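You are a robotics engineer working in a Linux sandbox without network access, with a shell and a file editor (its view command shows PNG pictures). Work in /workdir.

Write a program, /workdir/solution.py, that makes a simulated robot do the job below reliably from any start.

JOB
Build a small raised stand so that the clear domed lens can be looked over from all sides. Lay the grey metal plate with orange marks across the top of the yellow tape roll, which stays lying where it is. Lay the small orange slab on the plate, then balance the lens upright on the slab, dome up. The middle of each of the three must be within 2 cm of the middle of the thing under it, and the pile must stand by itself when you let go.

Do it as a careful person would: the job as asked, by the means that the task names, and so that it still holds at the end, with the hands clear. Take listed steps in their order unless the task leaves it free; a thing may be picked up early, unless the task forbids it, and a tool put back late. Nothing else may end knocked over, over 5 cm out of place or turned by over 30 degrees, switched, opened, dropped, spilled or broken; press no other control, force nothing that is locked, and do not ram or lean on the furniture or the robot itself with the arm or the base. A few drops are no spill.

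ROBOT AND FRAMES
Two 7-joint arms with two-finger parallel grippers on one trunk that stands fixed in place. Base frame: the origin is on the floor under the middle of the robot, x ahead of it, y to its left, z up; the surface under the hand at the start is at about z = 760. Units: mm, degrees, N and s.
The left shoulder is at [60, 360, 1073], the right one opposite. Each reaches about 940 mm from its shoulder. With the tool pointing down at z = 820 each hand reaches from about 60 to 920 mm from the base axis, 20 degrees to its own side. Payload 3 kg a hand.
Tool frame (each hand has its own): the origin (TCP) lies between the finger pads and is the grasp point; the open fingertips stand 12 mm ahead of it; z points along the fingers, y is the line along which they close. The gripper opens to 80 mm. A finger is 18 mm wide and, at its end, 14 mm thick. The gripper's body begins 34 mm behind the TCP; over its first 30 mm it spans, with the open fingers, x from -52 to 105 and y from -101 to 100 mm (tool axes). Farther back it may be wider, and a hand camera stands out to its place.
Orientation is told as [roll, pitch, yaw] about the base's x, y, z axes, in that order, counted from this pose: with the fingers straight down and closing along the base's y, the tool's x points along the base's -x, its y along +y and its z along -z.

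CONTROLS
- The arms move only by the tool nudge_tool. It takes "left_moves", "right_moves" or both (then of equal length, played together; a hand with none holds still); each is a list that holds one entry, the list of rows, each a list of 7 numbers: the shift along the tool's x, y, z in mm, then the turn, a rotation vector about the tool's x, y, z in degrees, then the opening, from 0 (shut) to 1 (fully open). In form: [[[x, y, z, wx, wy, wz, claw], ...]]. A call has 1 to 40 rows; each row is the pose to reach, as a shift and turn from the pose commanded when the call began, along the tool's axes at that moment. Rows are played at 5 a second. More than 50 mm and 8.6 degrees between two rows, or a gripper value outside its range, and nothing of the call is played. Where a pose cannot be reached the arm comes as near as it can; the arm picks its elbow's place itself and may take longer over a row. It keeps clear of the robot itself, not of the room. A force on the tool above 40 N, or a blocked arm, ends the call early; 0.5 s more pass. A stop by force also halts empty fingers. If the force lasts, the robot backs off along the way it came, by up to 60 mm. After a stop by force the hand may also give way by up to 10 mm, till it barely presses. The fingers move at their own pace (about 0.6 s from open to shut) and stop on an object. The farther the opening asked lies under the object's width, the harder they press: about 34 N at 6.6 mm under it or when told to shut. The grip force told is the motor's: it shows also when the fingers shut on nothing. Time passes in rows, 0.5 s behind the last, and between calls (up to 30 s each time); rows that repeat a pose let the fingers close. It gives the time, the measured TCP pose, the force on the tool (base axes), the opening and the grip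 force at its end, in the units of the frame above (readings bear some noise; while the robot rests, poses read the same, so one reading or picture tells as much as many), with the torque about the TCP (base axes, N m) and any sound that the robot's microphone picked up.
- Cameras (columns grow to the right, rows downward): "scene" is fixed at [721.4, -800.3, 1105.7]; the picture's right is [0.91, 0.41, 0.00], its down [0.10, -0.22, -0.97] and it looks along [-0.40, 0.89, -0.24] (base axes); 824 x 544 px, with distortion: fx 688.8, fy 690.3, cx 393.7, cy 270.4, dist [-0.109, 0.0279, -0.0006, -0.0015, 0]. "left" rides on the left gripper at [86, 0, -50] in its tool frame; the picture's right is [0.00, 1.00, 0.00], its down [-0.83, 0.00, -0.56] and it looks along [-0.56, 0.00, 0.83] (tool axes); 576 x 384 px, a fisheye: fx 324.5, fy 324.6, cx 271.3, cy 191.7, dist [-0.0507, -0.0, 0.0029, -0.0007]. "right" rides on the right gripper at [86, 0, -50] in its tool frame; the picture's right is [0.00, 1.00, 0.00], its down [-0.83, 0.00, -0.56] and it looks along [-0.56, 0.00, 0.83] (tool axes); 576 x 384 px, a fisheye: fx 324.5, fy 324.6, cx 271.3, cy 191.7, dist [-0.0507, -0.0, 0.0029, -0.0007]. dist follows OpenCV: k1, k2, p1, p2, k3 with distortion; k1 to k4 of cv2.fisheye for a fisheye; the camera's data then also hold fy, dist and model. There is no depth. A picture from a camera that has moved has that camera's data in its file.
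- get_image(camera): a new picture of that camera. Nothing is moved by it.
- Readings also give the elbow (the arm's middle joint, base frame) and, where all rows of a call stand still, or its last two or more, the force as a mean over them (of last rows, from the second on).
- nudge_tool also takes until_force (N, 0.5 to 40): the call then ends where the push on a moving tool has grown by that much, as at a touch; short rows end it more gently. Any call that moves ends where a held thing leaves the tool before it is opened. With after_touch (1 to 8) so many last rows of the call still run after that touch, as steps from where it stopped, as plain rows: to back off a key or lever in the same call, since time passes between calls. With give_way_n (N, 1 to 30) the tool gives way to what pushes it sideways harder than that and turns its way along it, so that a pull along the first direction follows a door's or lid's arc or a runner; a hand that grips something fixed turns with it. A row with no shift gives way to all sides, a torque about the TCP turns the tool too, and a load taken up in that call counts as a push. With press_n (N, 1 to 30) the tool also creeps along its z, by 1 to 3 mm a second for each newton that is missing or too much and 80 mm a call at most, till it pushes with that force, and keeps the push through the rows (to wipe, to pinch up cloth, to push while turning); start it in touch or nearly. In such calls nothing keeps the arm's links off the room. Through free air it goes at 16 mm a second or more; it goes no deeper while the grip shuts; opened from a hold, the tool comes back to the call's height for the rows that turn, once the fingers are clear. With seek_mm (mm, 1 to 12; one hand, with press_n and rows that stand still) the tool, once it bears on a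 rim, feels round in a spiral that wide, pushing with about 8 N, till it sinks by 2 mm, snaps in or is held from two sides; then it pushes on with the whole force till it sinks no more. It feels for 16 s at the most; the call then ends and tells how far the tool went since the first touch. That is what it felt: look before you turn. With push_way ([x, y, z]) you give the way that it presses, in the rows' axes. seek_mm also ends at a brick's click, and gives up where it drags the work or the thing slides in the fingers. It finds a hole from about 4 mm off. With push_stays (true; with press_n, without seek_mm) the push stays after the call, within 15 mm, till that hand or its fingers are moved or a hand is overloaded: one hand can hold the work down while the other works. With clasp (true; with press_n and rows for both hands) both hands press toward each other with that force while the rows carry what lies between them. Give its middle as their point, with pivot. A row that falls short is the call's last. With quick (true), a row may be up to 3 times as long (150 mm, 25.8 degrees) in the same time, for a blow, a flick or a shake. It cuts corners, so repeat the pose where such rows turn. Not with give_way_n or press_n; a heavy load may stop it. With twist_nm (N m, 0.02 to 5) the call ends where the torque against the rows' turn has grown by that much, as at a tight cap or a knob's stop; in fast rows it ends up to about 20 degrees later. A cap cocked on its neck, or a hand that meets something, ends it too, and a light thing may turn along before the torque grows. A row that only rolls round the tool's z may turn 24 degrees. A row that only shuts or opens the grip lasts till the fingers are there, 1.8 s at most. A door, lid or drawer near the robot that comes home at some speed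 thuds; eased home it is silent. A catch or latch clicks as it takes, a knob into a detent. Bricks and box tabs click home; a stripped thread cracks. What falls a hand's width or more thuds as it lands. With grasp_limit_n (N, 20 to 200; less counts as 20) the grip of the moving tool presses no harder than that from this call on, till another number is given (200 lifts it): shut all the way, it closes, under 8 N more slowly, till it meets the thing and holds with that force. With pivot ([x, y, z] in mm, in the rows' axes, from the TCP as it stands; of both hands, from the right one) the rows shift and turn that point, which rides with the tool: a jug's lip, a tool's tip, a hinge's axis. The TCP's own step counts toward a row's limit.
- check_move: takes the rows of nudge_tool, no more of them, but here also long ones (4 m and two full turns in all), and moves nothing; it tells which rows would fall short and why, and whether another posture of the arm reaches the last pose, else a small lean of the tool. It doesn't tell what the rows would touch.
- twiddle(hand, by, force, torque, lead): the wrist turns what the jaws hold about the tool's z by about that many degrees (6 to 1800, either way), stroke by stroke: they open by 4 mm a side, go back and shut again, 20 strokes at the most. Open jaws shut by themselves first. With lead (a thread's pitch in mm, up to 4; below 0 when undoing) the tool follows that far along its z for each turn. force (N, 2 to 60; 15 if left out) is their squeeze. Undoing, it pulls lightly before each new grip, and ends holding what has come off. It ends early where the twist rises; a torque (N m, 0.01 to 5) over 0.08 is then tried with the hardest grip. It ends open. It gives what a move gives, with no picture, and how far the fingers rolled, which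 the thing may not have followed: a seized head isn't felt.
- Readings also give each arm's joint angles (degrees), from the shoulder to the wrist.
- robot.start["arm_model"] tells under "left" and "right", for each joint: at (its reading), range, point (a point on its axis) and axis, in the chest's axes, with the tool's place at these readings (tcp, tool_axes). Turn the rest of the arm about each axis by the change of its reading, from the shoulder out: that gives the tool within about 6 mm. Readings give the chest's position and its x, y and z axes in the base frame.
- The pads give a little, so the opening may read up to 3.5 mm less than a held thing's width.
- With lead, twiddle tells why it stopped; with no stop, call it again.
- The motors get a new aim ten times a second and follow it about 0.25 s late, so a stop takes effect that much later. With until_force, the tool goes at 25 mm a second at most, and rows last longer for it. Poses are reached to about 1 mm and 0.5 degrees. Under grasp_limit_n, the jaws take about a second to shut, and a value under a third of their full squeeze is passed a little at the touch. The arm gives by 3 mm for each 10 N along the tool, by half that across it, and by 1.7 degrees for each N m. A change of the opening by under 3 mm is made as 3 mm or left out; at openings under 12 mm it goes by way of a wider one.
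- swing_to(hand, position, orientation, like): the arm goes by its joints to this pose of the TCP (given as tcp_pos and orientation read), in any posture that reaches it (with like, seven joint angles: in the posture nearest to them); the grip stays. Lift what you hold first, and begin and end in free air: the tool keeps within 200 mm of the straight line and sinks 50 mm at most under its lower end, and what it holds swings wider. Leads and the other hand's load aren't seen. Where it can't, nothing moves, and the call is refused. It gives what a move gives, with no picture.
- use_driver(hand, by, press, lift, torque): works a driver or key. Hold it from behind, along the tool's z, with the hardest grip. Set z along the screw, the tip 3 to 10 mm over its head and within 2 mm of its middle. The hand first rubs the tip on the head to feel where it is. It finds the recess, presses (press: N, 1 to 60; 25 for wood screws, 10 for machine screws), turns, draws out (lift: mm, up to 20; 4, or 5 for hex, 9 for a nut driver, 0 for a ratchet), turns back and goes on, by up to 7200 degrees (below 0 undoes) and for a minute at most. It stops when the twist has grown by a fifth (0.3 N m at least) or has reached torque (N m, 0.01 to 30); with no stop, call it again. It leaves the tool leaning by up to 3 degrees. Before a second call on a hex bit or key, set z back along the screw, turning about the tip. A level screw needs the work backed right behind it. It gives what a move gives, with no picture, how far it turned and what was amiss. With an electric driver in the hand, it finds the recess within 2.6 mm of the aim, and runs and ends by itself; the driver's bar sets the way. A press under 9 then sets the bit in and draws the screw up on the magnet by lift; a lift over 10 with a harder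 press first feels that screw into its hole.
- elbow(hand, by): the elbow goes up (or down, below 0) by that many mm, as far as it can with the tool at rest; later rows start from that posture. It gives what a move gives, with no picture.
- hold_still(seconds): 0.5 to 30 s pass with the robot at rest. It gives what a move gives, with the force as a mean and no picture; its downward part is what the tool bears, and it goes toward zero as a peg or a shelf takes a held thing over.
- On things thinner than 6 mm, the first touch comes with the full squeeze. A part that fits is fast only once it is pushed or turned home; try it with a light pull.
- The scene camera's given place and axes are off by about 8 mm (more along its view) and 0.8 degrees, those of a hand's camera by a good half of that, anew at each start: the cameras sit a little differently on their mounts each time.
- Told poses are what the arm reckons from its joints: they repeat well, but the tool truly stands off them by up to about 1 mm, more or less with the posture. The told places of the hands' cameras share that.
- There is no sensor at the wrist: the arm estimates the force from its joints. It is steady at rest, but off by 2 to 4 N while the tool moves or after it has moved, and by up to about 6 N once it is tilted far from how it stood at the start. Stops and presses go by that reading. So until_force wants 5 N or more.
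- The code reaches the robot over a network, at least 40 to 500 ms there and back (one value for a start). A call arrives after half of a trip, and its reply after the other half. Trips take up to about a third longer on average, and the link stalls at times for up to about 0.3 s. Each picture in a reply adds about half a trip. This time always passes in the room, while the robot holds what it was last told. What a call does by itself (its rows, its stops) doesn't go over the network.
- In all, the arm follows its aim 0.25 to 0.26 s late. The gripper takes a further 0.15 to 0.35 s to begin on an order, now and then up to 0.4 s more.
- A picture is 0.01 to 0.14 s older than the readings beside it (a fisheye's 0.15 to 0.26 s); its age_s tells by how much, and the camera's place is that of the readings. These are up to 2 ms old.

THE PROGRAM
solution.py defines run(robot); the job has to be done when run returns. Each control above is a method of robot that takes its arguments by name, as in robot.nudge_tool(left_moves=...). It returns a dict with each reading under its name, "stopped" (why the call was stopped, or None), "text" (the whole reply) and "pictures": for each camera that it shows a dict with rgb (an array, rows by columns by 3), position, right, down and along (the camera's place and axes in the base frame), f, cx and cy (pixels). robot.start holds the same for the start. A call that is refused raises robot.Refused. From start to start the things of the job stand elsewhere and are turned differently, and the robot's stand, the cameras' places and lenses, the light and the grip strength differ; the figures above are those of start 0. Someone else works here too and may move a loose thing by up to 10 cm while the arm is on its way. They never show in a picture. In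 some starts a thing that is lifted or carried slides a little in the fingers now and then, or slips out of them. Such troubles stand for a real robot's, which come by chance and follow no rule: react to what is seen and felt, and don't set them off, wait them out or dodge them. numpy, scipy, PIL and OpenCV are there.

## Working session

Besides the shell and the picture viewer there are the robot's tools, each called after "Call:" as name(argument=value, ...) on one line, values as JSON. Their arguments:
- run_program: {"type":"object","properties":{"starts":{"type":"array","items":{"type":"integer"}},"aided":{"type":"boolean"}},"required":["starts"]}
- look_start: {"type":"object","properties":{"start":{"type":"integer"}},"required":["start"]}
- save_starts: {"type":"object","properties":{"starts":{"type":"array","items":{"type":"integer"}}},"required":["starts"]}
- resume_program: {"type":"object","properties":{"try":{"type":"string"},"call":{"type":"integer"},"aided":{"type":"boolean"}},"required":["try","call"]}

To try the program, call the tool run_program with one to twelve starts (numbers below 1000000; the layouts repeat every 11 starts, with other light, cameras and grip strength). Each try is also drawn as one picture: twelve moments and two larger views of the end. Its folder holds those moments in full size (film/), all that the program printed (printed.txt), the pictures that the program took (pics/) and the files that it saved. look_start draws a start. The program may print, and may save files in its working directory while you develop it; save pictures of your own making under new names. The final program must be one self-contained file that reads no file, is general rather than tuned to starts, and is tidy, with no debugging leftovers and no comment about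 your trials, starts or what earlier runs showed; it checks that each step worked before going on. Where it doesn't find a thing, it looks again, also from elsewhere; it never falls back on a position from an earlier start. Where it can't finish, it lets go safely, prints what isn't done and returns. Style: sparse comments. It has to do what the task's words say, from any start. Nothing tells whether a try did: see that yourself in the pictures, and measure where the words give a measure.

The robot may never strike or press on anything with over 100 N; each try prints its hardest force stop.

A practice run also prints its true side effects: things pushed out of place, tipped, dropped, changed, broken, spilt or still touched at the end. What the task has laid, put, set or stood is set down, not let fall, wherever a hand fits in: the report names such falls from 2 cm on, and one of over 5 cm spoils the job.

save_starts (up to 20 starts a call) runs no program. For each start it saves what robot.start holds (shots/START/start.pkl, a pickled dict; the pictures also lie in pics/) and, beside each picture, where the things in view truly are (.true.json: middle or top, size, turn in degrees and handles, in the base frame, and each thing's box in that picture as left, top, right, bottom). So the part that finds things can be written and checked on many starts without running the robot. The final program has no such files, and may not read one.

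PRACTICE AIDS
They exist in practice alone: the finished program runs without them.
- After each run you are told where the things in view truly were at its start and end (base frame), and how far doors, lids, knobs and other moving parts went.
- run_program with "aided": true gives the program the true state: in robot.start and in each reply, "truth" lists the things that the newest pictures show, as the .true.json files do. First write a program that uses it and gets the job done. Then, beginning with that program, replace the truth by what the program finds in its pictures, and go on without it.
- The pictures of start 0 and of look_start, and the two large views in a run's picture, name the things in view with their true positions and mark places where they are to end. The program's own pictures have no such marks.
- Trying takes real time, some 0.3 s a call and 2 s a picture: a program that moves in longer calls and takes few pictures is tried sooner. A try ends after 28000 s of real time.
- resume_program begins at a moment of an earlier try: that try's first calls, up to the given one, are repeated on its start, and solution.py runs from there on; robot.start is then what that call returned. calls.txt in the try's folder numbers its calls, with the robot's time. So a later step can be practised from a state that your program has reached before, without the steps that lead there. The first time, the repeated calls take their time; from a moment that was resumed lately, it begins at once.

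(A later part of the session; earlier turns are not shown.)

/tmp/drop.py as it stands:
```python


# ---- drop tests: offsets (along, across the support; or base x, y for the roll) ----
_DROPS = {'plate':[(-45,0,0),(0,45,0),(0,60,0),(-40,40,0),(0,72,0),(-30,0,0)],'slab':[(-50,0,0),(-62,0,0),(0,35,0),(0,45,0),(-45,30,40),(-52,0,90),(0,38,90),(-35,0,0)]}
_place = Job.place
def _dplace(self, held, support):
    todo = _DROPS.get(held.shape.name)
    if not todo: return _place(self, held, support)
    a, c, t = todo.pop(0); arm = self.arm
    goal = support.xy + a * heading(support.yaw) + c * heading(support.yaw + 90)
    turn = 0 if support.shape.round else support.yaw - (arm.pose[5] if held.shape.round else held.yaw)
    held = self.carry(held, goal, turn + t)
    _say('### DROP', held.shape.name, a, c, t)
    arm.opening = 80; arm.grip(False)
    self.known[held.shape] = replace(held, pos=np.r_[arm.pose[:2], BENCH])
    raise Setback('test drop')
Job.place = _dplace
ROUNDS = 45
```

```bash
cd /workdir && for f in dev/build.sh dev/hook.py dev/mkdrop.sh dev/lensdrop.py dev/brief.py dev/rp.py dev/common.py dev/tobs.py; do echo "#### $f"; cat $f; done; ls dev runs
```

```text
#### dev/build.sh
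#!/bin/sh
cd /workdir; cat dev/vis.py dev/main.py > dev/prog.py
cat dev/prog.py "$@" > solution.py; python -c "import ast;ast.parse(open('solution.py').read())"; wc -l dev/prog.py
#### dev/hook.py


# ---- development harness ----
import pickle as _pk, functools as _ft, time as _tm
_LOG = []; _V = []; _out = open('log.txt', 'w'); _R = {}
def _fmt(a):
    if isinstance(a, Seen): return f"<{a.shape.name} {np.round(a.pos,1).tolist()} y{a.yaw:.0f} l{np.round(a.lean).tolist()} s{a.score:.2f} v{a.visible:.2f}>"
    if isinstance(a, Shape): return a.name
    if isinstance(a, Arm): return a.side
    if isinstance(a, View): return 'view'
    if isinstance(a, np.ndarray): return str(np.round(a, 1).tolist()) if a.size < 8 else f'arr{a.shape}'
    if isinstance(a, (list, tuple)): return '[' + ', '.join(map(_fmt, a)) + ']'
    if isinstance(a, dict): return '{' + ', '.join(map(_fmt, a.values())) + '}'
    return str(a)
def _say(*a): print(*a, file=_out, flush=True)
def _trace(cls, name):
    f = getattr(cls, name)
    @_ft.wraps(f)
    def g(self, *a, **k):
        _say(f"> {name}", _fmt(a))
        r = f(self, *a, **k)
        if r is not None: _say(f"< {name}", _fmt(r))
        return r
    setattr(cls, name, g)
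for _n in ('observe', 'plan_grasp', 'pick', 'carry', 'let_go', 'set_aside', 'place', 'scan', 'pull_clear', 'tip_over', 'turn_over'):
    if hasattr(Job, _n): _trace(Job, _n)
_play = Arm.play
def _p(self, rows, **o):
    r = _play(self, rows, **o)
    _say(f"    t{self.state['t']:.1f} {self.side[0]} {_fmt(self.pose)} w{self.width} F{self.state[self.side+'_wrist_force']}", (r or '')[:60])
    return r
Arm.play = _p
def _pic(self):
    r = self.robot.get_image(camera=self.side); p = r['pictures'][self.side]
    tr = {o['name']: o for o in r.get('truth') or [] if o['name'] in ('tape roll', 'solder fixture', 'cured test slab', 'spot lens')}
    _V.append(dict(pic=p, hand=self.side, tcp=self.pose[:3], rpy=self.pose[3:], width=self.width, mount=self.mount.copy(), truth=tr,
                   known={k.name: (s.shape.name, s.pos, s.yaw, s.lean) for k, s in _R['job'].known.items()}))
    _say(f"    pic {len(_V)-1}", '; '.join(f"{n.split()[-1]} {o['centre']} y{o['yaw']:.0f} t{o.get('tilt')}" for n, o in tr.items()))
    return p
Arm.picture = _pic
_init = Job.__init__
def _i(self, robot): _init(self, robot); _R['job'] = self
Job.__init__ = _i
_run = run
def run(robot):
    try: _run(robot)
    finally: _pk.dump(dict(views=_V, bare=_R['job'].bare), open('data.pkl', 'wb'))
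#### dev/mkdrop.sh
#!/bin/sh
cd /workdir; sed "s/DROPS_HERE/$1/" dev/drop.py > /tmp/drop.py; dev/build.sh dev/hook.py /tmp/drop.py
#### dev/lensdrop.py


# ---- lens drop data, recovering by the truth ----
_place = Job.place
def _dplace(self, held, support):
    if held.shape is not LENS: return _place(self, held, support)
    arm = self.arm; rng = np.random.default_rng(int(support.xy[0]))
    for k in range(16):
        ang = rng.uniform(0, 360); r = rng.uniform(20, 62)
        goal = support.xy + r * heading(ang)
        held = self.carry(held, goal, support.yaw - arm.pose[5])
        _say('### DROP', k, round(r), round(wrap(ang - support.yaw)))
        arm.opening = 56; arm.grip(False); arm.rise(VIEW)
        self.observe(arm, support.xy, LENS)
        T = _V[-1]['truth']; o = T['spot lens']; c = np.array(o['centre'], float)
        _say('### AT', np.round(c[:2] - support.xy), o['foot_top_z'], 'tilt', o['tilt'], 'slab', T['cured test slab']['centre'], 'roll', T['tape roll']['centre'], T['tape roll']['yaw'])
        self.observe(arm, c[:2], LENS)
        if o['tilt'] > 100: return _stop()
        for attempt in range(3):
            out = c[:2] - support.xy; yaw = arm.easy_yaw(c[:2], np.degrees(np.arctan2(out[1], out[0])))
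            arm.opening = 58; arm.move(c[:2], 850, yaw); arm.look()
            arm.feel_down(max(770, o['foot_top_z'][0] + TIP - 3), step=3); arm.grip(True)
            _say('### GRIP', arm.width, arm.pose[2])
            held = Seen(LENS, np.r_[c[:2], arm.pose[2] - TIP])
            if arm.width > 25 and o['tilt'] < 5: break
            try: self.set_aside(held, support.xy - [120, 0], [arm])
            except Setback: self.let_go()
            self.observe(arm, arm.pose[:2], LENS); o = _V[-1]['truth']['spot lens']; c = np.array(o['centre'], float)
            _say('### ASIDE', o['centre'], o['tilt'])
            if o['tilt'] > 100: return _stop()
    _stop()
def _stop(): raise LookupError('test over')
Job.place = _dplace
#### dev/brief.py
import sys,re
# compact log: python dev/brief.py run name [from to]
L=open(f'/workdir/runs/{sys.argv[1]}/log.txt').read().split('\n'); key=sys.argv[2]
tn={'plate':'fixture'}.get(key,key); lo,hi=(int(sys.argv[3]),int(sys.argv[4])) if len(sys.argv)>4 else (0,999)
pic=-1; last=None
for l in L:
    m=re.match(r'    pic (\d+) (.*)',l)
    if m:
        pic=int(m.group(1)); t=[x for x in m.group(2).split('; ') if x.startswith((tn,'roll'))]
        if lo<=pic<=hi and t!=last: print('pic',pic,'; '.join(t).replace('.0',''))
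        last=t; continue
    if not lo<=pic<=hi: continue
    if l.startswith('< observe'): print('  obs',pic,' '.join(re.findall(r'<%s [^>]*>'%key,l)).replace('.0,',',').replace('.0]',']') or '-')
    elif l.startswith(('###','> pull','> tip','> turn','> set_aside')): print(l[:90])
    elif l.startswith('< plan'): print('  ',re.sub(r'np.float64|Grasp','',l[13:]))
    elif 'stopped' in l and ('pass' in l or 'left the' in l or '-v' in sys.argv): print(l[:140])
#### dev/rp.py
from common import *
import prog as V
from sheet import sheet
def views(run): return pickle.load(open(f'/workdir/runs/{run}/data.pkl','rb'))['views']
def mk(d): return V.View(d['pic'],d['tcp'],V.tool_axes(d['rpy']),d['width'],d['mount'])
def truth(d): return {true_seen(V,o).shape:true_seen(V,o) for o in d['truth'].values()}
def known(d):
    S={s.name:s for s in V.PILE}
    return {S[k]:V.Seen(S[n],p,y,l) for k,(n,p,y,l) in d['known'].items()}
def f(a): return 'None' if a is None else f"<{a.shape.name} {np.round(a.pos,1).tolist()} y{a.yaw:.0f} l{np.round(a.lean).tolist()} s{a.score:.2f} v{a.visible:.2f}>"
#### dev/common.py
import sys,pickle,glob,json,numpy as np,cv2
sys.path.insert(0,'/workdir/dev')
NAMES={'tape roll':'ROLL','solder fixture':'PLATE','cured test slab':'SLAB','spot lens':'LENS'}
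def load(pat='runs/005_start*/data.pkl'):
    return {f.split('/')[-2]:pickle.load(open(f,'rb')) for f in sorted(glob.glob('/workdir/'+pat))}
def true_seen(V,o):
    sh=getattr(V,NAMES[o['name']]); c=np.array(o['centre'],float); c[2]=o['foot_top_z'][0]
    return V.Seen(sh,c,o['yaw'])
def view(V,d,mount=np.zeros(3)): return V.View(d['pic'],d['tcp'],V.tool_axes(d['rpy']),d['width'],mount)
def draw(v,seens,cols=None,mask=True):
    im=np.clip(v.rgb,0,255).astype(np.uint8).copy()
    if mask: im[v.free==0]=im[v.free==0]//2+np.array([60,0,60],np.uint8)
    for k,s in enumerate(seens):
        for u in v.project(v.outline(s)[0]): cv2.circle(im,tuple(np.round(u).astype(int)),1,(cols[k] if cols else (255,0,0)),-1)
    return im
#### dev/tobs.py
from common import *
import prog as V, time
M=pickle.load(open('dev/mounts.pkl','rb')); R=load()
for run,D in R.items():
    job=V.Job.__new__(V.Job); 
    for d in D:
        t=d['tag'].split(':')
        if t[0] in('done','view','lost'):
            v=view(V,d,M[run,d['hand']]); tr={true_seen(V,o).shape:true_seen(V,o) for o in d['truth'].values()}
            job.known={k:s for k,s in tr.items() if k is not getattr(V,NAMES[t[1]])}
            sight={}; t0=time.time()
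            for shape in reversed(V.PILE):
                s=job.identify(v,shape,np.array(d['tcp'][:2]),list(sight.values()))
                if s: sight[shape]=s
            out=[]
            for k,s in sight.items():
                e=s.pos-tr[k].pos; bad=np.abs(e).max()>4 or not s.flat
                if bad or t[0]=='done' and s.score<0.85: out.append(f"{'!!' if bad else ''}{k.name} {np.round(e).tolist()} {s.score:.2f}/{s.visible:.2f} {np.round(s.lean)}")
            miss=[k.name for k,s in tr.items() if k not in sight and np.linalg.norm(s.xy-d['tcp'][:2])<60]
            if out or miss: print(run[-2:],d['tag'][:11],' | '.join(out),'MISS' if miss else '',miss or '',f'{time.time()-t0:.1f}s')
dev:
brief.py
build.sh
calib.pkl
calib.py
col.py
collect.py
common.py
crops.py
drop.py
exp1.py
exp2.py
exp3.py
exp4.py
head.py
hook.py
lensdrop.py
main.py
mkdrop.sh
montage0.py
mounts.pkl
pad.py
prog.py
rp.py
sheet.py
show.py
t1.py
t2.py
tcal.py
tdone.py
thover.py
tobs.py
tsat.py
tsearch.py
vis.py

runs:
002_start0
003_start0
004_start0
004_start2
004_start4
005_start22
005_start23
005_start24
005_start25
005_start26
005_start27
005_start28
005_start29
005_start30
005_start31
005_start32
006_start23
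006_start26
006_start27
006_start4
007_start33
008_start34
008_start35
008_start36
008_start37
008_start38
008_start39
008_start40
008_start41
008_start42
008_start43
009_start46
010_start46
011_start35
011_start36
011_start43
```

```bash
cd /workdir && dev/build.sh && cat dev/drop.py
```

```text
783 dev/prog.py


# ---- drop tests: offsets (along, across the support; or base x, y for the roll) ----
_DROPS = DROPS_HERE
_place = Job.place
def _dplace(self, held, support):
    todo = _DROPS.get(held.shape.name)
    if not todo: return _place(self, held, support)
    a, c, t = todo.pop(0); arm = self.arm
    goal = support.xy + a * heading(support.yaw) + c * heading(support.yaw + 90)
    turn = 0 if support.shape.round else support.yaw - (arm.pose[5] if held.shape.round else held.yaw)
    held = self.carry(held, goal, turn + t)
    _say('### DROP', held.shape.name, a, c, t)
    arm.opening = 80; arm.grip(False)
    self.known[held.shape] = replace(held, pos=np.r_[arm.pose[:2], BENCH])
    raise Setback('test drop')
Job.place = _dplace
ROUNDS = 45
```

Call:
run_program(starts=[50,51,52,53,54,55,56,57,58,59,60])

```text
start 50: the program ran to its end; ended at 107 s after 84 calls; force stops 0; side effects: none; picture: runs/012_start50/film.png
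truly, at the start (base frame, mm): solder fixture middle [299.0, -114.0, 766.0], turned -180.0 degrees; tape roll middle [412.0, -196.0, 767.0], turned 57.0 degrees; cured test slab middle [390.0, -106.0, 768.0], turned -180.0 degrees; spot lens middle [288.0, 64.0, 770.0], turned 80.0 degrees; wiping cloth middle [594.0, -191.0, 763.0], its own corners [[591.0, -75.0, 761.0], [486.0, -236.0, 761.0], [604.0, -305.0, 761.0], [697.0, -157.0, 761.0]], 95% lying open; wiping cloth middle [486.0, 339.0, 761.0], its own corners [[460.0, 470.0, 761.0], [362.0, 299.0, 761.0], [508.0, 214.0, 761.0], [606.0, 384.0, 761.0]], 100% lying open; plunger can dish middle [936.0, -476.0, 942.0], slid to -0.0 (shut 0.0, open 14.0); neon strip middle [502.0, 303.0, 769.0], turned -112.0 degrees; neon offcut middle [661.0, 278.0, 763.0]; neon strip middle [524.0, 299.0, 769.0], turned -111.0 degrees
truly, at the end (base frame, mm): solder fixture middle [410.0, -195.0, 780.0], turned 179.0 degrees; tape roll middle [412.0, -196.0, 767.0], turned 57.0 degrees; cured test slab middle [411.0, -195.0, 794.0], turned 179.0 degrees; spot lens middle [409.0, -195.0, 812.0], turned 38.0 degrees; neon strip middle [462.0, 354.0, 784.0], turned -99.0 degrees; neon strip middle [427.0, 359.0, 769.0], turned -117.0 degrees; neon strip middle [491.0, 350.0, 784.0], turned -97.0 degrees; neon strip middle [450.0, 354.0, 769.0], turned -116.0 degrees; neon strip middle [521.0, 347.0, 784.0], turned -94.0 degrees; neon strip middle [464.0, 331.0, 769.0], turned -115.0 degrees; neon strip middle [487.0, 326.0, 769.0], turned -113.0 degrees; neon strip middle [502.0, 303.0, 769.0], turned -112.0 degrees; wiping cloth middle [486.0, 339.0, 761.0], its own corners [[460.0, 470.0, 761.0], [362.0, 299.0, 761.0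], [508.0, 214.0, 761.0], [606.0, 384.0, 761.0]], 100% lying open; neon strip middle [524.0, 299.0, 769.0], turned -111.0 degrees
truly, parts that move: plunger can dish slides from 0 (shut) to 14 (open) mm: -0 at the start, -0 to -0 on the way, -0 at the end
Looking again: carrying the plate ended early: stopped in row 3 (right hand): the held thing left the tool; the commanded pose is now the measured one.
Looking again: the plate is no longer under the hand.
The plate lies on the tape roll, 2 mm from its middle.
The slab lies on the plate, 1 mm from its middle.
The lens lies on the slab, 2 mm from its middle.

start 51: the program ran to its end; ended at 95 s after 67 calls; force stops 0; side effects: none; picture: runs/012_start51/film.png
truly, at the start (base frame, mm): solder fixture middle [314.0, -82.0, 766.0], turned 180.0 degrees; tape roll middle [562.0, -223.0, 768.0], turned -110.0 degrees; cured test slab middle [369.0, 16.0, 768.0], turned -156.0 degrees; spot lens middle [300.0, 303.0, 770.0], turned 76.0 degrees; wiping cloth middle [536.0, 389.0, 761.0], its own corners [[511.0, 520.0, 761.0], [413.0, 349.0, 761.0], [558.0, 263.0, 761.0], [656.0, 434.0, 761.0]], 100% lying open; neon strip middle [552.0, 353.0, 769.0], turned -112.0 degrees; neon strip middle [574.0, 349.0, 769.0], turned -111.0 degrees; neon strip middle [537.0, 376.0, 769.0], turned -113.0 degrees; neon strip middle [515.0, 381.0, 769.0], turned -115.0 degrees; neon strip middle [541.0, 400.0, 784.0], turned -97.0 degrees; neon strip middle [512.0, 403.0, 784.0], turned -99.0 degrees; neon strip middle [571.0, 397.0, 784.0], turned -94.0 degrees; neon offcut middle [711.0, 327.0, 763.0]; neon strip middle [500.0, 404.0, 769.0], turned -116.0 degrees; neon strip middle [477.0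, 409.0, 769.0], turned -117.0 degrees; wiping cloth middle [644.0, -141.0, 763.0], its own corners [[641.0, -26.0, 761.0], [537.0, -187.0, 761.0], [653.0, -256.0, 761.0], [747.0, -107.0, 761.0]], 95% lying open
truly, at the end (base frame, mm): solder fixture middle [561.0, -224.0, 781.0], turned 177.0 degrees; tape roll middle [564.0, -223.0, 768.0], turned -112.0 degrees; cured test slab middle [558.0, -225.0, 795.0], turned 176.0 degrees; spot lens middle [556.0, -226.0, 813.0], turned 58.0 degrees; neon strip middle [512.0, 403.0, 784.0], turned -99.0 degrees; neon strip middle [477.0, 409.0, 769.0], turned -117.0 degrees; neon strip middle [541.0, 400.0, 784.0], turned -97.0 degrees; neon strip middle [500.0, 404.0, 769.0], turned -116.0 degrees; neon strip middle [515.0, 381.0, 769.0], turned -115.0 degrees; neon strip middle [571.0, 397.0, 784.0], turned -94.0 degrees; neon strip middle [537.0, 376.0, 769.0], turned -113.0 degrees; wiping cloth middle [536.0, 389.0, 761.0], its own corners [[511.0, 520.0, 761.0], [413.0, 349.0, 761.0], [558.0, 263.0, 761.0], [656.0, 434.0, 761.0]], 100% lying open; neon strip middle [552.0, 353.0, 769.0], turned -112.0 degrees; neon strip middle [574.0, 349.0, 769.0], turned -111.0 degrees
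The plate lies on the tape roll, 2 mm from its middle.
The slab lies on the plate, 4 mm from its middle.
The lens lies on the slab, 1 mm from its middle.

start 52: the program ran to its end; ended at 89 s after 65 calls; force stops 0; side effects: none; picture: runs/012_start52/film.png
truly, at the start (base frame, mm): solder fixture middle [307.0, 86.0, 766.0], turned 180.0 degrees; tape roll middle [445.0, 13.0, 767.0], turned -76.0 degrees; cured test slab middle [424.0, 128.0, 768.0], turned 40.0 degrees; spot lens middle [305.0, -6.0, 770.0], turned 177.0 degrees; wiping cloth middle [594.0, -91.0, 763.0], its own corners [[591.0, 24.0, 761.0], [486.0, -136.0, 761.0], [604.0, -205.0, 761.0], [697.0, -57.0, 761.0]], 95% lying open; wiping cloth middle [486.0, 439.0, 761.0], its own corners [[461.0, 570.0, 761.0], [363.0, 399.0, 761.0], [508.0, 313.0, 761.0], [606.0, 484.0, 761.0]], 100% lying open; neon strip middle [502.0, 403.0, 769.0], turned -112.0 degrees; neon strip middle [524.0, 399.0, 769.0], turned -111.0 degrees; neon strip middle [465.0, 431.0, 769.0], turned -115.0 degrees; neon strip middle [487.0, 426.0, 769.0], turned -113.0 degrees; neon strip middle [491.0, 450.0, 784.0], turned -97.0 degrees; neon strip middle [462.0, 453.0, 784.0], turned -99.0 degrees; neon strip middle [521.0, 447.0, 784.0], turned -94.0 degrees; neon offcut middle [661.0, 377.0, 763.0]; neon strip middle [450.0, 454.0, 769.0], turned -116.0 degrees; neon strip middle [427.0, 459.0, 769.0], turned -117.0 degrees
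truly, at the end (base frame, mm): solder fixture middle [443.0, 12.0, 780.0], turned 180.0 degrees; tape roll middle [445.0, 13.0, 767.0], turned -76.0 degrees; cured test slab middle [443.0, 13.0, 794.0], turned 0.0 degrees; spot lens middle [443.0, 12.0, 812.0], turned -125.0 degrees; neon strip middle [462.0, 453.0, 784.0], turned -99.0 degrees; neon strip middle [491.0, 450.0, 784.0], turned -97.0 degrees; neon strip middle [427.0, 459.0, 769.0], turned -117.0 degrees; neon strip middle [450.0, 454.0, 769.0], turned -116.0 degrees; neon strip middle [465.0, 431.0, 769.0], turned -115.0 degrees; neon strip middle [521.0, 447.0, 784.0], turned -94.0 degrees; wiping cloth middle [486.0, 439.0, 761.0], its own corners [[461.0, 570.0, 761.0], [363.0, 399.0, 761.0], [508.0, 313.0, 761.0], [606.0, 484.0, 761.0]], 100% lying open; neon strip middle [487.0, 426.0, 769.0], turned -113.0 degrees; neon strip middle [502.0, 403.0, 769.0], turned -112.0 degrees; neon strip middle [524.0, 399.0, 769.0], turned -111.0 degrees; neon offcut middle [671.0, 456.0, 766.0]
The plate lies on the tape roll, 3 mm from its middle.
The slab lies on the plate, 1 mm from its middle.
The lens lies on the slab, 1 mm from its middle.

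start 53: the program ran to its end; ended at 96 s after 65 calls; force stops 0; side effects: none; picture: runs/012_start53/film.png
truly, at the start (base frame, mm): solder fixture middle [510.0, -425.0, 766.0], turned -180.0 degrees; tape roll middle [565.0, -284.0, 768.0], turned -103.0 degrees; cured test slab middle [311.0, -179.0, 768.0], turned -131.0 degrees; spot lens middle [473.0, -31.0, 770.0], turned 141.0 degrees; wiping cloth middle [644.0, -191.0, 763.0], its own corners [[641.0, -75.0, 761.0], [536.0, -236.0, 761.0], [654.0, -305.0, 761.0], [747.0, -157.0, 761.0]], 95% lying open
truly, at the end (base frame, mm): solder fixture middle [565.0, -286.0, 780.0], turned -180.0 degrees; tape roll middle [566.0, -285.0, 767.0], turned -103.0 degrees; cured test slab middle [566.0, -286.0, 794.0], turned -179.0 degrees; spot lens middle [567.0, -285.0, 813.0], turned 127.0 degrees; neon strip middle [512.0, 354.0, 784.0], turned -99.0 degrees; neon strip middle [477.0, 359.0, 769.0], turned -117.0 degrees; neon strip middle [541.0, 350.0, 784.0], turned -97.0 degrees; neon strip middle [500.0, 354.0, 769.0], turned -116.0 degrees; neon strip middle [514.0, 331.0, 769.0], turned -115.0 degrees; neon strip middle [571.0, 347.0, 784.0], turned -94.0 degrees; neon strip middle [537.0, 326.0, 769.0], turned -113.0 degrees; wiping cloth middle [536.0, 339.0, 761.0], its own corners [[510.0, 470.0, 761.0], [412.0, 299.0, 761.0], [558.0, 214.0, 761.0], [656.0, 384.0, 761.0]], 100% lying open; neon strip middle [552.0, 303.0, 769.0], turned -112.0 degrees; neon strip middle [574.0, 299.0, 769.0], turned -111.0 degrees
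truly, parts that move: plunger can dish slides from 0 (shut) to 14 (open) mm: -0 at the start, -0 to -0 on the way, -0 at the end
The plate lies on the tape roll, 1 mm from its middle.
The slab lies on the plate, 1 mm from its middle.
The lens lies on the slab, 2 mm from its middle.

start 54: the program ran to its end; ended at 107 s after 67 calls; force stops 0; side effects: none; picture: runs/012_start54/film.png
truly, at the start (base frame, mm): solder fixture middle [333.0, -127.0, 766.0], turned 180.0 degrees; tape roll middle [569.0, -25.0, 767.0], turned -79.0 degrees; cured test slab middle [564.0, 95.0, 768.0], turned 6.0 degrees; spot lens middle [362.0, 34.0, 770.0], turned 177.0 degrees; wiping cloth middle [536.0, 389.0, 761.0], its own corners [[511.0, 520.0, 761.0], [413.0, 349.0, 761.0], [558.0, 263.0, 761.0], [656.0, 434.0, 761.0]], 100% lying open; neon offcut middle [711.0, 327.0, 763.0]; neon strip middle [574.0, 349.0, 769.0], turned -111.0 degrees; neon strip middle [552.0, 353.0, 769.0], turned -112.0 degrees; wiping cloth middle [644.0, -141.0, 763.0], its own corners [[641.0, -26.0, 761.0], [536.0, -186.0, 761.0], [654.0, -255.0, 761.0], [747.0, -107.0, 761.0]], 95% lying open; neon strip middle [571.0, 397.0, 784.0], turned -94.0 degrees; neon strip middle [537.0, 376.0, 769.0], turned -113.0 degrees; neon strip middle [541.0, 400.0, 784.0], turned -97.0 degrees; neon strip middle [515.0, 381.0, 769.0], turned -115.0 degrees; neon offcut middle [721.0, 406.0, 766.0]; neon strip middle [512.0, 403.0, 784.0], turned -99.0 degrees; neon strip middle [500.0, 404.0, 769.0], turned -116.0 degrees
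truly, at the end (base frame, mm): solder fixture middle [567.0, -26.0, 780.0], turned 180.0 degrees; tape roll middle [570.0, -26.0, 767.0], turned -79.0 degrees; cured test slab middle [563.0, -26.0, 794.0], turned 0.0 degrees; spot lens middle [563.0, -25.0, 812.0], turned -139.0 degrees; neon strip middle [512.0, 403.0, 784.0], turned -99.0 degrees; neon strip middle [477.0, 409.0, 769.0], turned -117.0 degrees; neon strip middle [541.0, 400.0, 784.0], turned -97.0 degrees; neon strip middle [500.0, 404.0, 769.0], turned -116.0 degrees; neon strip middle [515.0, 381.0, 769.0], turned -115.0 degrees; neon strip middle [571.0, 397.0, 784.0], turned -94.0 degrees; neon strip middle [537.0, 376.0, 769.0], turned -113.0 degrees; wiping cloth middle [536.0, 389.0, 761.0], its own corners [[511.0, 520.0, 761.0], [413.0, 349.0, 761.0], [558.0, 263.0, 761.0], [656.0, 434.0, 761.0]], 100% lying open; neon strip middle [552.0, 353.0, 769.0], turned -112.0 degrees; neon strip middle [574.0, 349.0, 769.0], turned -111.0 degrees
The plate lies on the tape roll, 3 mm from its middle.
The slab lies on the plate, 4 mm from its middle.
The lens lies on the slab, 0 mm from its middle.

start 55: the program ran to its end; ended at 164 s after 99 calls; force stops 0; side effects: none; picture: runs/012_start55/film.png
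truly, at the start (base frame, mm): solder fixture middle [300.0, -220.0, 766.0], turned 180.0 degrees; tape roll middle [694.0, 58.0, 767.0], turned 102.0 degrees; cured test slab middle [424.0, -130.0, 768.0], turned -102.0 degrees; spot lens middle [466.0, 68.0, 770.0], turned 22.0 degrees; neon offcut middle [661.0, 327.0, 763.0]; wiping cloth middle [594.0, -141.0, 763.0], its own corners [[591.0, -26.0, 761.0], [486.0, -186.0, 761.0], [604.0, -255.0, 761.0], [697.0, -107.0, 761.0]], 95% lying open; neon offcut middle [671.0, 406.0, 766.0]; neon strip middle [524.0, 349.0, 769.0], turned -111.0 degrees; wiping cloth middle [486.0, 389.0, 761.0], its own corners [[461.0, 520.0, 761.0], [363.0, 349.0, 761.0], [508.0, 263.0, 761.0], [606.0, 434.0, 761.0]], 100% lying open; neon strip middle [502.0, 353.0, 769.0], turned -112.0 degrees; neon strip middle [487.0, 376.0, 769.0], turned -113.0 degrees; neon strip middle [521.0, 397.0, 784.0], turned -94.0 degrees; neon strip middle [465.0, 381.0, 769.0], turned -115.0 degrees; neon strip middle [491.0, 400.0, 784.0], turned -97.0 degrees; neon strip middle [462.0, 403.0, 784.0], turned -99.0 degrees; neon strip middle [450.0, 404.0, 769.0], turned -116.0 degrees
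truly, at the end (base frame, mm): solder fixture middle [692.0, 58.0, 780.0], turned 180.0 degrees; tape roll middle [695.0, 58.0, 767.0], turned 102.0 degrees; cured test slab middle [692.0, 59.0, 794.0], turned 0.0 degrees; spot lens middle [694.0, 60.0, 812.0], turned 74.0 degrees; neon strip middle [462.0, 403.0, 784.0], turned -99.0 degrees; neon strip middle [427.0, 409.0, 769.0], turned -117.0 degrees; neon strip middle [491.0, 400.0, 784.0], turned -97.0 degrees; neon strip middle [450.0, 404.0, 769.0], turned -116.0 degrees; neon strip middle [521.0, 397.0, 784.0], turned -94.0 degrees; neon strip middle [465.0, 381.0, 769.0], turned -115.0 degrees; neon strip middle [487.0, 376.0, 769.0], turned -113.0 degrees; wiping cloth middle [486.0, 389.0, 761.0], its own corners [[461.0, 520.0, 761.0], [363.0, 349.0, 761.0], [508.0, 263.0, 761.0], [606.0, 434.0, 761.0]], 100% lying open; neon strip middle [502.0, 353.0, 769.0], turned -112.0 degrees; neon strip middle [524.0, 349.0, 769.0], turned -111.0 degrees
truly, parts that move: plunger can dish slides from 0 (shut) to 14 (open) mm: -0 at the start, -0 to -0 on the way, -0 at the end
Looking again: carrying the lens ended early: stopped in row 6 (left hand): the held thing left the tool; the commanded pose is now the measured one.
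Looking again: carrying the lens ended early: stopped in row 5 (left hand): the held thing left the tool; the commanded pose is now the measured one.
The plate lies on the tape roll, 2 mm from its middle.
The slab lies on the plate, 1 mm from its middle.
The lens lies on the slab, 2 mm from its middle.

start 56: the program ran to its end; ended at 125 s after 72 calls; force stops 0; side effects: none; picture: runs/012_start56/film.png
truly, at the start (base frame, mm): solder fixture middle [498.0, -366.0, 766.0], turned -180.0 degrees; tape roll middle [571.0, -161.0, 767.0], turned 127.0 degrees; cured test slab middle [421.0, -34.0, 768.0], turned -12.0 degrees; spot lens middle [625.0, 40.0, 770.0], turned -112.0 degrees; wiping cloth middle [586.0, 339.0, 761.0], its own corners [[560.0, 470.0, 761.0], [462.0, 299.0, 761.0], [608.0, 214.0, 761.0], [706.0, 384.0, 761.0]], 100% lying open; neon offcut middle [761.0, 278.0, 763.0]; neon strip middle [602.0, 303.0, 769.0], turned -112.0 degrees; neon strip middle [624.0, 299.0, 769.0], turned -111.0 degrees; neon strip middle [564.0, 331.0, 769.0], turned -115.0 degrees; neon strip middle [587.0, 326.0, 769.0], turned -113.0 degrees; neon strip middle [562.0, 354.0, 784.0], turned -99.0 degrees; neon strip middle [591.0, 350.0, 784.0], turned -97.0 degrees; neon strip middle [621.0, 347.0, 784.0], turned -94.0 degrees; wiping cloth middle [694.0, -191.0, 763.0], its own corners [[691.0, -75.0, 761.0], [586.0, -236.0, 761.0], [704.0, -305.0, 761.0], [797.0, -157.0, 761.0]], 95% lying open; neon strip middle [550.0, 354.0, 769.0], turned -116.0 degrees; neon strip middle [527.0, 359.0, 769.0], turned -117.0 degrees
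truly, at the end (base frame, mm): solder fixture middle [570.0, -161.0, 780.0], turned -177.0 degrees; tape roll middle [572.0, -161.0, 767.0], turned 127.0 degrees; cured test slab middle [571.0, -161.0, 794.0], turned 3.0 degrees; spot lens middle [571.0, -162.0, 812.0], turned -124.0 degrees; neon strip middle [562.0, 354.0, 784.0], turned -99.0 degrees; neon strip middle [527.0, 359.0, 769.0], turned -117.0 degrees; neon strip middle [591.0, 350.0, 784.0], turned -97.0 degrees; neon strip middle [550.0, 354.0, 769.0], turned -116.0 degrees; neon strip middle [564.0, 331.0, 769.0], turned -115.0 degrees; neon strip middle [621.0, 347.0, 784.0], turned -94.0 degrees; neon strip middle [587.0, 326.0, 769.0], turned -113.0 degrees; wiping cloth middle [586.0, 339.0, 761.0], its own corners [[560.0, 470.0, 761.0], [462.0, 299.0, 761.0], [608.0, 214.0, 761.0], [706.0, 384.0, 761.0]], 100% lying open; neon strip middle [602.0, 303.0, 769.0], turned -112.0 degrees
Looking again: the plate is no longer under the hand.
The plate lies on the tape roll, 1 mm from its middle.
The slab lies on the plate, 1 mm from its middle.
The lens lies on the slab, 1 mm from its middle.

start 57: the program ran to its end; ended at 165 s after 108 calls; force stops 0; side effects: none; picture: runs/012_start57/film.png
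truly, at the start (base frame, mm): solder fixture middle [396.0, -308.0, 766.0], turned -180.0 degrees; tape roll middle [666.0, -44.0, 767.0], turned 107.0 degrees; cured test slab middle [393.0, -129.0, 768.0], turned 112.0 degrees; spot lens middle [470.0, -37.0, 770.0], turned 2.0 degrees; wiping cloth middle [644.0, -191.0, 763.0], its own corners [[641.0, -75.0, 761.0], [536.0, -236.0, 761.0], [654.0, -305.0, 761.0], [747.0, -157.0, 761.0]], 95% lying open; neon offcut middle [711.0, 278.0, 763.0]; wiping cloth middle [536.0, 339.0, 761.0], its own corners [[510.0, 470.0, 761.0], [412.0, 299.0, 761.0], [558.0, 214.0, 761.0], [656.0, 384.0, 761.0]], 100% lying open; neon strip middle [574.0, 299.0, 769.0], turned -111.0 degrees; neon strip middle [552.0, 303.0, 769.0], turned -112.0 degrees; neon strip middle [537.0, 326.0, 769.0], turned -113.0 degrees; neon strip middle [514.0, 331.0, 769.0], turned -115.0 degrees; neon strip middle [571.0, 347.0, 784.0], turned -94.0 degrees; neon strip middle [541.0, 350.0, 784.0], turned -97.0 degrees; neon offcut middle [721.0, 356.0, 766.0]; neon strip middle [512.0, 354.0, 784.0], turned -99.0 degrees; neon strip middle [500.0, 354.0, 769.0], turned -116.0 degrees
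truly, at the end (base frame, mm): solder fixture middle [665.0, -44.0, 780.0], turned -180.0 degrees; tape roll middle [667.0, -44.0, 767.0], turned 107.0 degrees; cured test slab middle [665.0, -43.0, 794.0], turned -179.0 degrees; spot lens middle [668.0, -43.0, 812.0], turned -14.0 degrees; neon strip middle [512.0, 354.0, 784.0], turned -99.0 degrees; neon strip middle [477.0, 359.0, 769.0], turned -117.0 degrees; neon strip middle [541.0, 350.0, 784.0], turned -97.0 degrees; neon strip middle [500.0, 354.0, 769.0], turned -116.0 degrees; neon strip middle [514.0, 331.0, 769.0], turned -115.0 degrees; neon strip middle [571.0, 347.0, 784.0], turned -94.0 degrees; neon strip middle [537.0, 326.0, 769.0], turned -113.0 degrees; wiping cloth middle [536.0, 339.0, 761.0], its own corners [[510.0, 470.0, 761.0], [412.0, 299.0, 761.0], [558.0, 214.0, 761.0], [656.0, 384.0, 761.0]], 100% lying open; neon strip middle [552.0, 303.0, 769.0], turned -112.0 degrees; neon strip middle [574.0, 299.0, 769.0], turned -111.0 degrees
truly, parts that move: plunger can dish slides from 0 (shut) to 14 (open) mm: -0 at the start, -0 to -0 on the way, -0 at the end
Giving up: the slab was not found.
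The plate lies on the tape roll, 2 mm from its middle.
Not done: the slab is not in place on the plate.
Not done: the lens is not in place on the slab.

start 58: the program ran to its end; ended at 102 s after 72 calls; force stops 0; side effects: none; picture: runs/012_start58/film.png
truly, at the start (base frame, mm): solder fixture middle [327.0, -170.0, 766.0], turned -180.0 degrees; tape roll middle [500.0, -112.0, 767.0], turned 75.0 degrees; cured test slab middle [419.0, 12.0, 768.0], turned 125.0 degrees; spot lens middle [258.0, -45.0, 770.0], turned 16.0 degrees; neon offcut middle [661.0, 278.0, 763.0]; neon offcut middle [671.0, 356.0, 766.0]; neon strip middle [524.0, 299.0, 769.0], turned -111.0 degrees; wiping cloth middle [486.0, 339.0, 761.0], its own corners [[460.0, 470.0, 761.0], [362.0, 299.0, 761.0], [508.0, 214.0, 761.0], [606.0, 384.0, 761.0]], 100% lying open; neon strip middle [502.0, 303.0, 769.0], turned -112.0 degrees; neon strip middle [487.0, 326.0, 769.0], turned -113.0 degrees; neon strip middle [521.0, 347.0, 784.0], turned -94.0 degrees; neon strip middle [464.0, 331.0, 769.0], turned -115.0 degrees; neon strip middle [491.0, 350.0, 784.0], turned -97.0 degrees; wiping cloth middle [594.0, -191.0, 763.0], its own corners [[591.0, -75.0, 761.0], [486.0, -236.0, 761.0], [604.0, -305.0, 761.0], [697.0, -157.0, 761.0]], 95% lying open; neon strip middle [462.0, 354.0, 784.0], turned -99.0 degrees; neon strip middle [450.0, 354.0, 769.0], turned -116.0 degrees
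truly, at the end (base frame, mm): solder fixture middle [497.0, -112.0, 780.0], turned 180.0 degrees; tape roll middle [501.0, -112.0, 767.0], turned 75.0 degrees; cured test slab middle [498.0, -113.0, 794.0], turned 179.0 degrees; spot lens middle [498.0, -113.0, 812.0], turned -14.0 degrees; neon strip middle [462.0, 354.0, 784.0], turned -99.0 degrees; neon strip middle [427.0, 359.0, 769.0], turned -117.0 degrees; neon strip middle [491.0, 350.0, 784.0], turned -97.0 degrees; neon strip middle [450.0, 354.0, 769.0], turned -116.0 degrees; neon strip middle [521.0, 347.0, 784.0], turned -94.0 degrees; neon strip middle [464.0, 331.0, 769.0], turned -115.0 degrees; neon strip middle [487.0, 326.0, 769.0], turned -113.0 degrees; neon strip middle [502.0, 303.0, 769.0], turned -112.0 degrees; wiping cloth middle [486.0, 339.0, 761.0], its own corners [[460.0, 470.0, 761.0], [362.0, 299.0, 761.0], [508.0, 214.0, 761.0], [606.0, 384.0, 761.0]], 100% lying open; neon strip middle [524.0, 299.0, 769.0], turned -111.0 degrees
truly, parts that move: plunger can dish slides from 0 (shut) to 14 (open) mm: -0 at the start, -0 to -0 on the way, -0 at the end
Looking again: the slab is no longer under the hand.
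The plate lies on the tape roll, 4 mm from its middle.
The slab lies on the plate, 1 mm from its middle.
The lens lies on the slab, 0 mm from its middle.

start 59: the program ran to its end; ended at 100 s after 66 calls; force stops 0; side effects: none; picture: runs/012_start59/film.png
truly, at the start (base frame, mm): solder fixture middle [452.0, -228.0, 766.0], turned 180.0 degrees; tape roll middle [761.0, 41.0, 767.0], turned 15.0 degrees; cured test slab middle [482.0, -135.0, 768.0], turned -51.0 degrees; spot lens middle [437.0, 71.0, 770.0], turned 155.0 degrees; wiping cloth middle [586.0, 389.0, 761.0], its own corners [[561.0, 520.0, 761.0], [463.0, 349.0, 761.0], [608.0, 263.0, 761.0], [706.0, 434.0, 761.0]], 100% lying open; neon offcut middle [761.0, 327.0, 763.0]; neon strip middle [602.0, 353.0, 769.0], turned -112.0 degrees; neon strip middle [624.0, 349.0, 769.0], turned -111.0 degrees; neon strip middle [587.0, 376.0, 769.0], turned -113.0 degrees; neon strip middle [621.0, 397.0, 784.0], turned -94.0 degrees; neon strip middle [565.0, 381.0, 769.0], turned -115.0 degrees; neon strip middle [591.0, 400.0, 784.0], turned -97.0 degrees; neon strip middle [562.0, 403.0, 784.0], turned -99.0 degrees; neon offcut middle [771.0, 406.0, 766.0]; neon strip middle [550.0, 404.0, 769.0], turned -116.0 degrees; wiping cloth middle [694.0, -141.0, 763.0], its own corners [[691.0, -26.0, 761.0], [586.0, -186.0, 761.0], [704.0, -255.0, 761.0], [797.0, -107.0, 761.0]], 95% lying open
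truly, at the end (base frame, mm): solder fixture middle [759.0, 39.0, 780.0], turned 180.0 degrees; tape roll middle [761.0, 40.0, 767.0], turned 15.0 degrees; cured test slab middle [758.0, 40.0, 794.0], turned 0.0 degrees; spot lens middle [760.0, 40.0, 812.0], turned -161.0 degrees; neon strip middle [562.0, 403.0, 784.0], turned -99.0 degrees; neon strip middle [527.0, 409.0, 769.0], turned -117.0 degrees; neon strip middle [591.0, 400.0, 784.0], turned -97.0 degrees; neon strip middle [550.0, 404.0, 769.0], turned -116.0 degrees; neon strip middle [565.0, 381.0, 769.0], turned -115.0 degrees; neon strip middle [621.0, 397.0, 784.0], turned -94.0 degrees; wiping cloth middle [586.0, 389.0, 761.0], its own corners [[561.0, 520.0, 761.0], [463.0, 349.0, 761.0], [608.0, 263.0, 761.0], [706.0, 434.0, 761.0]], 100% lying open; neon strip middle [587.0, 376.0, 769.0], turned -113.0 degrees; neon strip middle [602.0, 353.0, 769.0], turned -112.0 degrees; neon strip middle [624.0, 349.0, 769.0], turned -111.0 degrees
The plate lies on the tape roll, 3 mm from its middle.
The slab lies on the plate, 1 mm from its middle.
The lens lies on the slab, 2 mm from its middle.

start 60: the program ran to its end; ended at 130 s after 74 calls; force stops 0; side effects: none; picture: runs/012_start60/film.png
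truly, at the start (base frame, mm): solder fixture middle [328.0, -103.0, 766.0], turned 180.0 degrees; tape roll middle [615.0, 61.0, 767.0], turned 127.0 degrees; cured test slab middle [360.0, -258.0, 768.0], turned 90.0 degrees; spot lens middle [322.0, 36.0, 770.0], turned -61.0 degrees; neon offcut middle [661.0, 327.0, 763.0]; neon offcut middle [671.0, 406.0, 766.0]; neon strip middle [524.0, 349.0, 769.0], turned -111.0 degrees; wiping cloth middle [486.0, 389.0, 761.0], its own corners [[461.0, 520.0, 761.0], [363.0, 349.0, 761.0], [508.0, 263.0, 761.0], [606.0, 434.0, 761.0]], 100% lying open; neon strip middle [502.0, 353.0, 769.0], turned -112.0 degrees; wiping cloth middle [594.0, -141.0, 763.0], its own corners [[591.0, -26.0, 761.0], [486.0, -186.0, 761.0], [604.0, -255.0, 761.0], [697.0, -107.0, 761.0]], 95% lying open; neon strip middle [487.0, 376.0, 769.0], turned -113.0 degrees; neon strip middle [521.0, 397.0, 784.0], turned -94.0 degrees; neon strip middle [465.0, 381.0, 769.0], turned -115.0 degrees; neon strip middle [491.0, 400.0, 784.0], turned -97.0 degrees; plunger can dish middle [936.0, -426.0, 942.0], slid to -0.0 (shut 0.0, open 14.0); neon strip middle [462.0, 403.0, 784.0], turned -99.0 degrees
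truly, at the end (base frame, mm): solder fixture middle [613.0, 60.0, 780.0], turned -180.0 degrees; tape roll middle [615.0, 61.0, 767.0], turned 127.0 degrees; cured test slab middle [614.0, 59.0, 794.0], turned 0.0 degrees; spot lens middle [614.0, 59.0, 812.0], turned -90.0 degrees; neon strip middle [462.0, 403.0, 784.0], turned -99.0 degrees; neon strip middle [427.0, 409.0, 769.0], turned -117.0 degrees; neon strip middle [491.0, 400.0, 784.0], turned -97.0 degrees; neon strip middle [450.0, 404.0, 769.0], turned -116.0 degrees; neon strip middle [521.0, 397.0, 784.0], turned -94.0 degrees; neon strip middle [465.0, 381.0, 769.0], turned -115.0 degrees; neon strip middle [487.0, 376.0, 769.0], turned -113.0 degrees; wiping cloth middle [486.0, 389.0, 761.0], its own corners [[461.0, 520.0, 761.0], [363.0, 349.0, 761.0], [508.0, 263.0, 761.0], [606.0, 434.0, 761.0]], 100% lying open; neon strip middle [502.0, 353.0, 769.0], turned -112.0 degrees; neon strip middle [524.0, 349.0, 769.0], turned -111.0 degrees
truly, parts that move: plunger can dish slides from 0 (shut) to 14 (open) mm: -0 at the start, -0 to -0 on the way, -0 at the end
Looking again: the slab is no longer under the hand.
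The plate lies on the tape roll, 3 mm from its middle.
The slab lies on the plate, 1 mm from its middle.
The lens lies on the slab, 0 mm from its middle.
```

View /workdir/runs/012_start57/film.png

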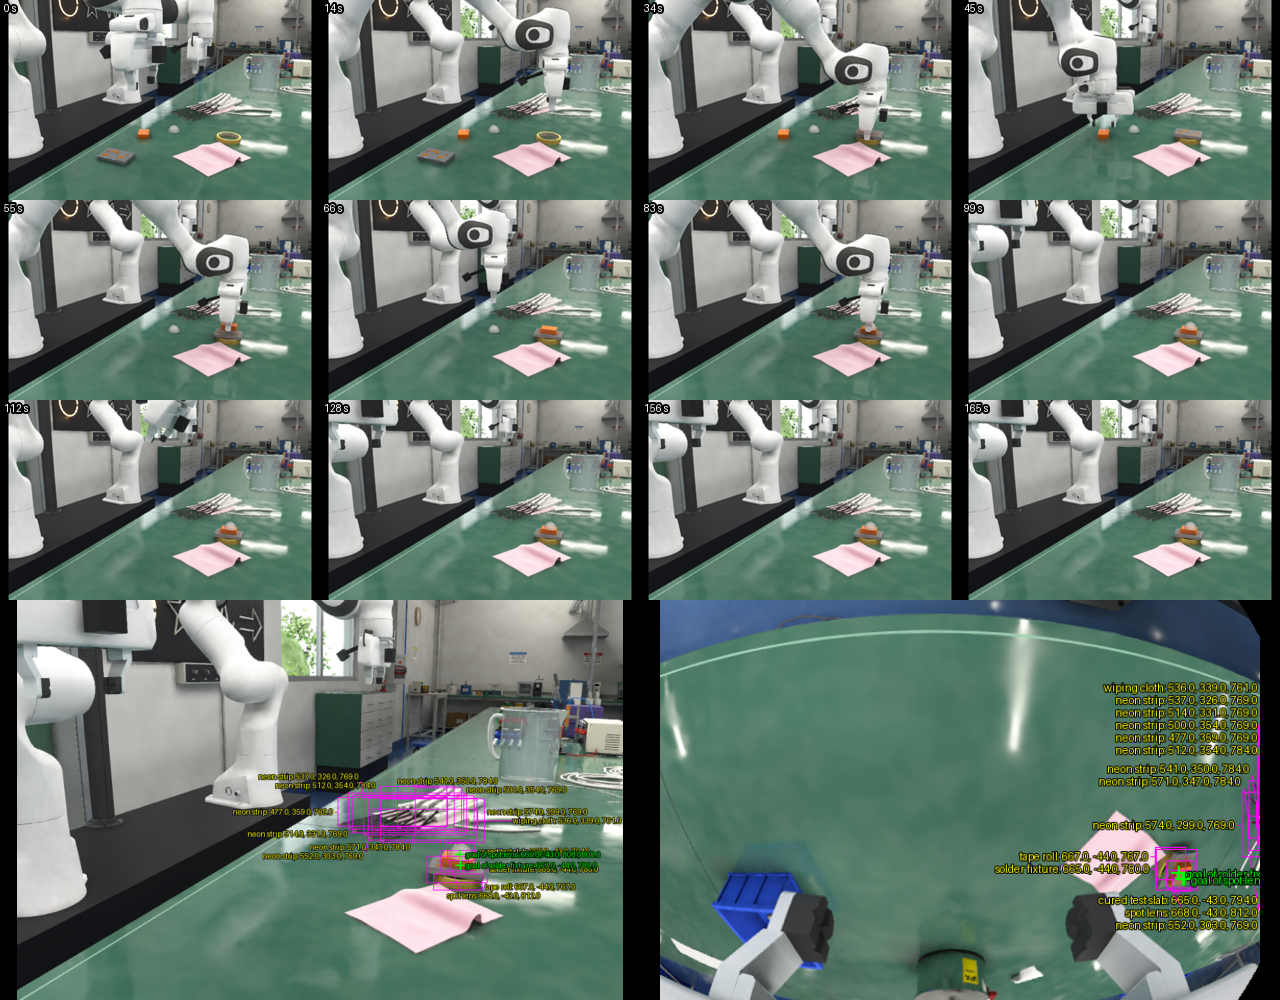

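```bash
cd /workdir && ls runs/012_start57 runs/012_start57/pics | head -80; cat runs/012_start57/calls.txt | cut -c1-150 | sed -n 55,110p; cat dev/sheet.py; cat runs/012_start57/pics/$(ls runs/012_start57/pics | grep json | tail -1)
```

```text
runs/012_start57:
calls.txt
film
film.png
pics
printed.txt
solution.py

runs/012_start57/pics:
000_left.json
000_left.png
000_right.json
000_right.png
000_scene.json
000_scene.png
002_left.json
002_left.png
004_left.json
004_left.png
008_right.json
008_right.png
010_right.json
010_right.png
013_right.json
013_right.png
015_right.json
015_right.png
017_right.json
017_right.png
019_right.json
019_right.png
027_right.json
027_right.png
035_right.json
035_right.png
038_right.json
038_right.png
041_right.json
041_right.png
048_right.json
048_right.png
057_right.json
057_right.png
060_right.json
060_right.png
062_right.json
062_right.png
071_right.json
071_right.png
079_right.json
079_right.png
081_right.json
081_right.png
084_right.json
084_right.png
086_right.json
086_right.png
088_right.json
088_right.png
092_left.json
092_left.png
096_right.json
096_right.png
099_right.json
099_right.png
102_left.json
102_left.png
106_right.json
106_right.png
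110_left.json
110_left.png
112_left.json
112_left.png
116_right.json
116_right.png
118_right.json
118_right.png
121_right.json
121_right.png
123_right.json
55 74.0 s nudge_tool
56 75.2 s nudge_tool
57 77.7 s nudge_tool
58 77.8 s get_image
59 78.5 s nudge_tool
60 80.9 s nudge_tool
61 82.0 s nudge_tool
62 83.4 s nudge_tool
63 84.5 s nudge_tool
64 85.5 s nudge_tool
65 85.5 s get_image
66 86.7 s nudge_tool
67 86.7 s get_image
68 89.8 s nudge_tool
69 89.9 s get_image
70 92.1 s nudge_tool
71 92.2 s get_image
72 94.1 s nudge_tool
73 94.1 s get_image
74 98.6 s nudge_tool
75 101.5 s nudge_tool
76 101.6 s get_image
77 105.5 s nudge_tool
78 108.8 s nudge_tool
79 108.8 s get_image
80 111.8 s nudge_tool
81 111.8 s get_image
82 114.6 s nudge_tool
83 117.3 s nudge_tool
84 117.3 s get_image
85 120.8 s nudge_tool
86 123.9 s nudge_tool
87 123.9 s get_image
88 128.3 s nudge_tool
89 131.8 s nudge_tool
90 131.8 s get_image
91 135.0 s nudge_tool
92 135.0 s get_image
93 138.5 s nudge_tool
94 141.2 s nudge_tool
95 141.3 s get_image
96 144.4 s nudge_tool
97 144.5 s get_image
98 148.4 s nudge_tool
99 148.4 s get_image
100 150.4 s nudge_tool
101 150.5 s get_image
102 152.4 s nudge_tool
103 156.3 s nudge_tool
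104 159.0 s nudge_tool
105 159.1 s get_image
106 162.4 s nudge_tool
107 162.5 s get_image
108 164.8 s nudge_tool
import pickle,sys,cv2,numpy as np
def sheet(ims,cols,name,scale=1.0):
    ims=[cv2.resize(i,None,fx=scale,fy=scale,interpolation=cv2.INTER_AREA) for i in ims]
    while len(ims)%cols: ims.append(np.zeros_like(ims[0]))
    cv2.imwrite(name,np.vstack([np.hstack(ims[k:k+cols]) for k in range(0,len(ims),cols)])[...,::-1])
if __name__=='__main__':
    D=pickle.load(open(sys.argv[1],'rb'))
    ims=[]
    for d in D:
        if d['tag']=='start': continue
        im=d['pic']['rgb'].copy(); cv2.putText(im,d['tag'],(4,20),0,0.7,(255,0,0),2); ims.append(im)
    sheet(ims[:20],4,'view/a.png',0.66)
{"position": [344.6, 418.5, 1102.2], "right": [-0.0035, 1.0, -0.0013], "down": [0.9869, 0.0037, 0.1612], "along": [0.1612, -0.0008, -0.9869], "f": 324.5, "cx": 271.3, "cy": 191.7, "fy": 324.6, "dist": [-0.0507, -0.0, 0.0029, -0.0007], "model": "fisheye", "age_s": 0.222}
```

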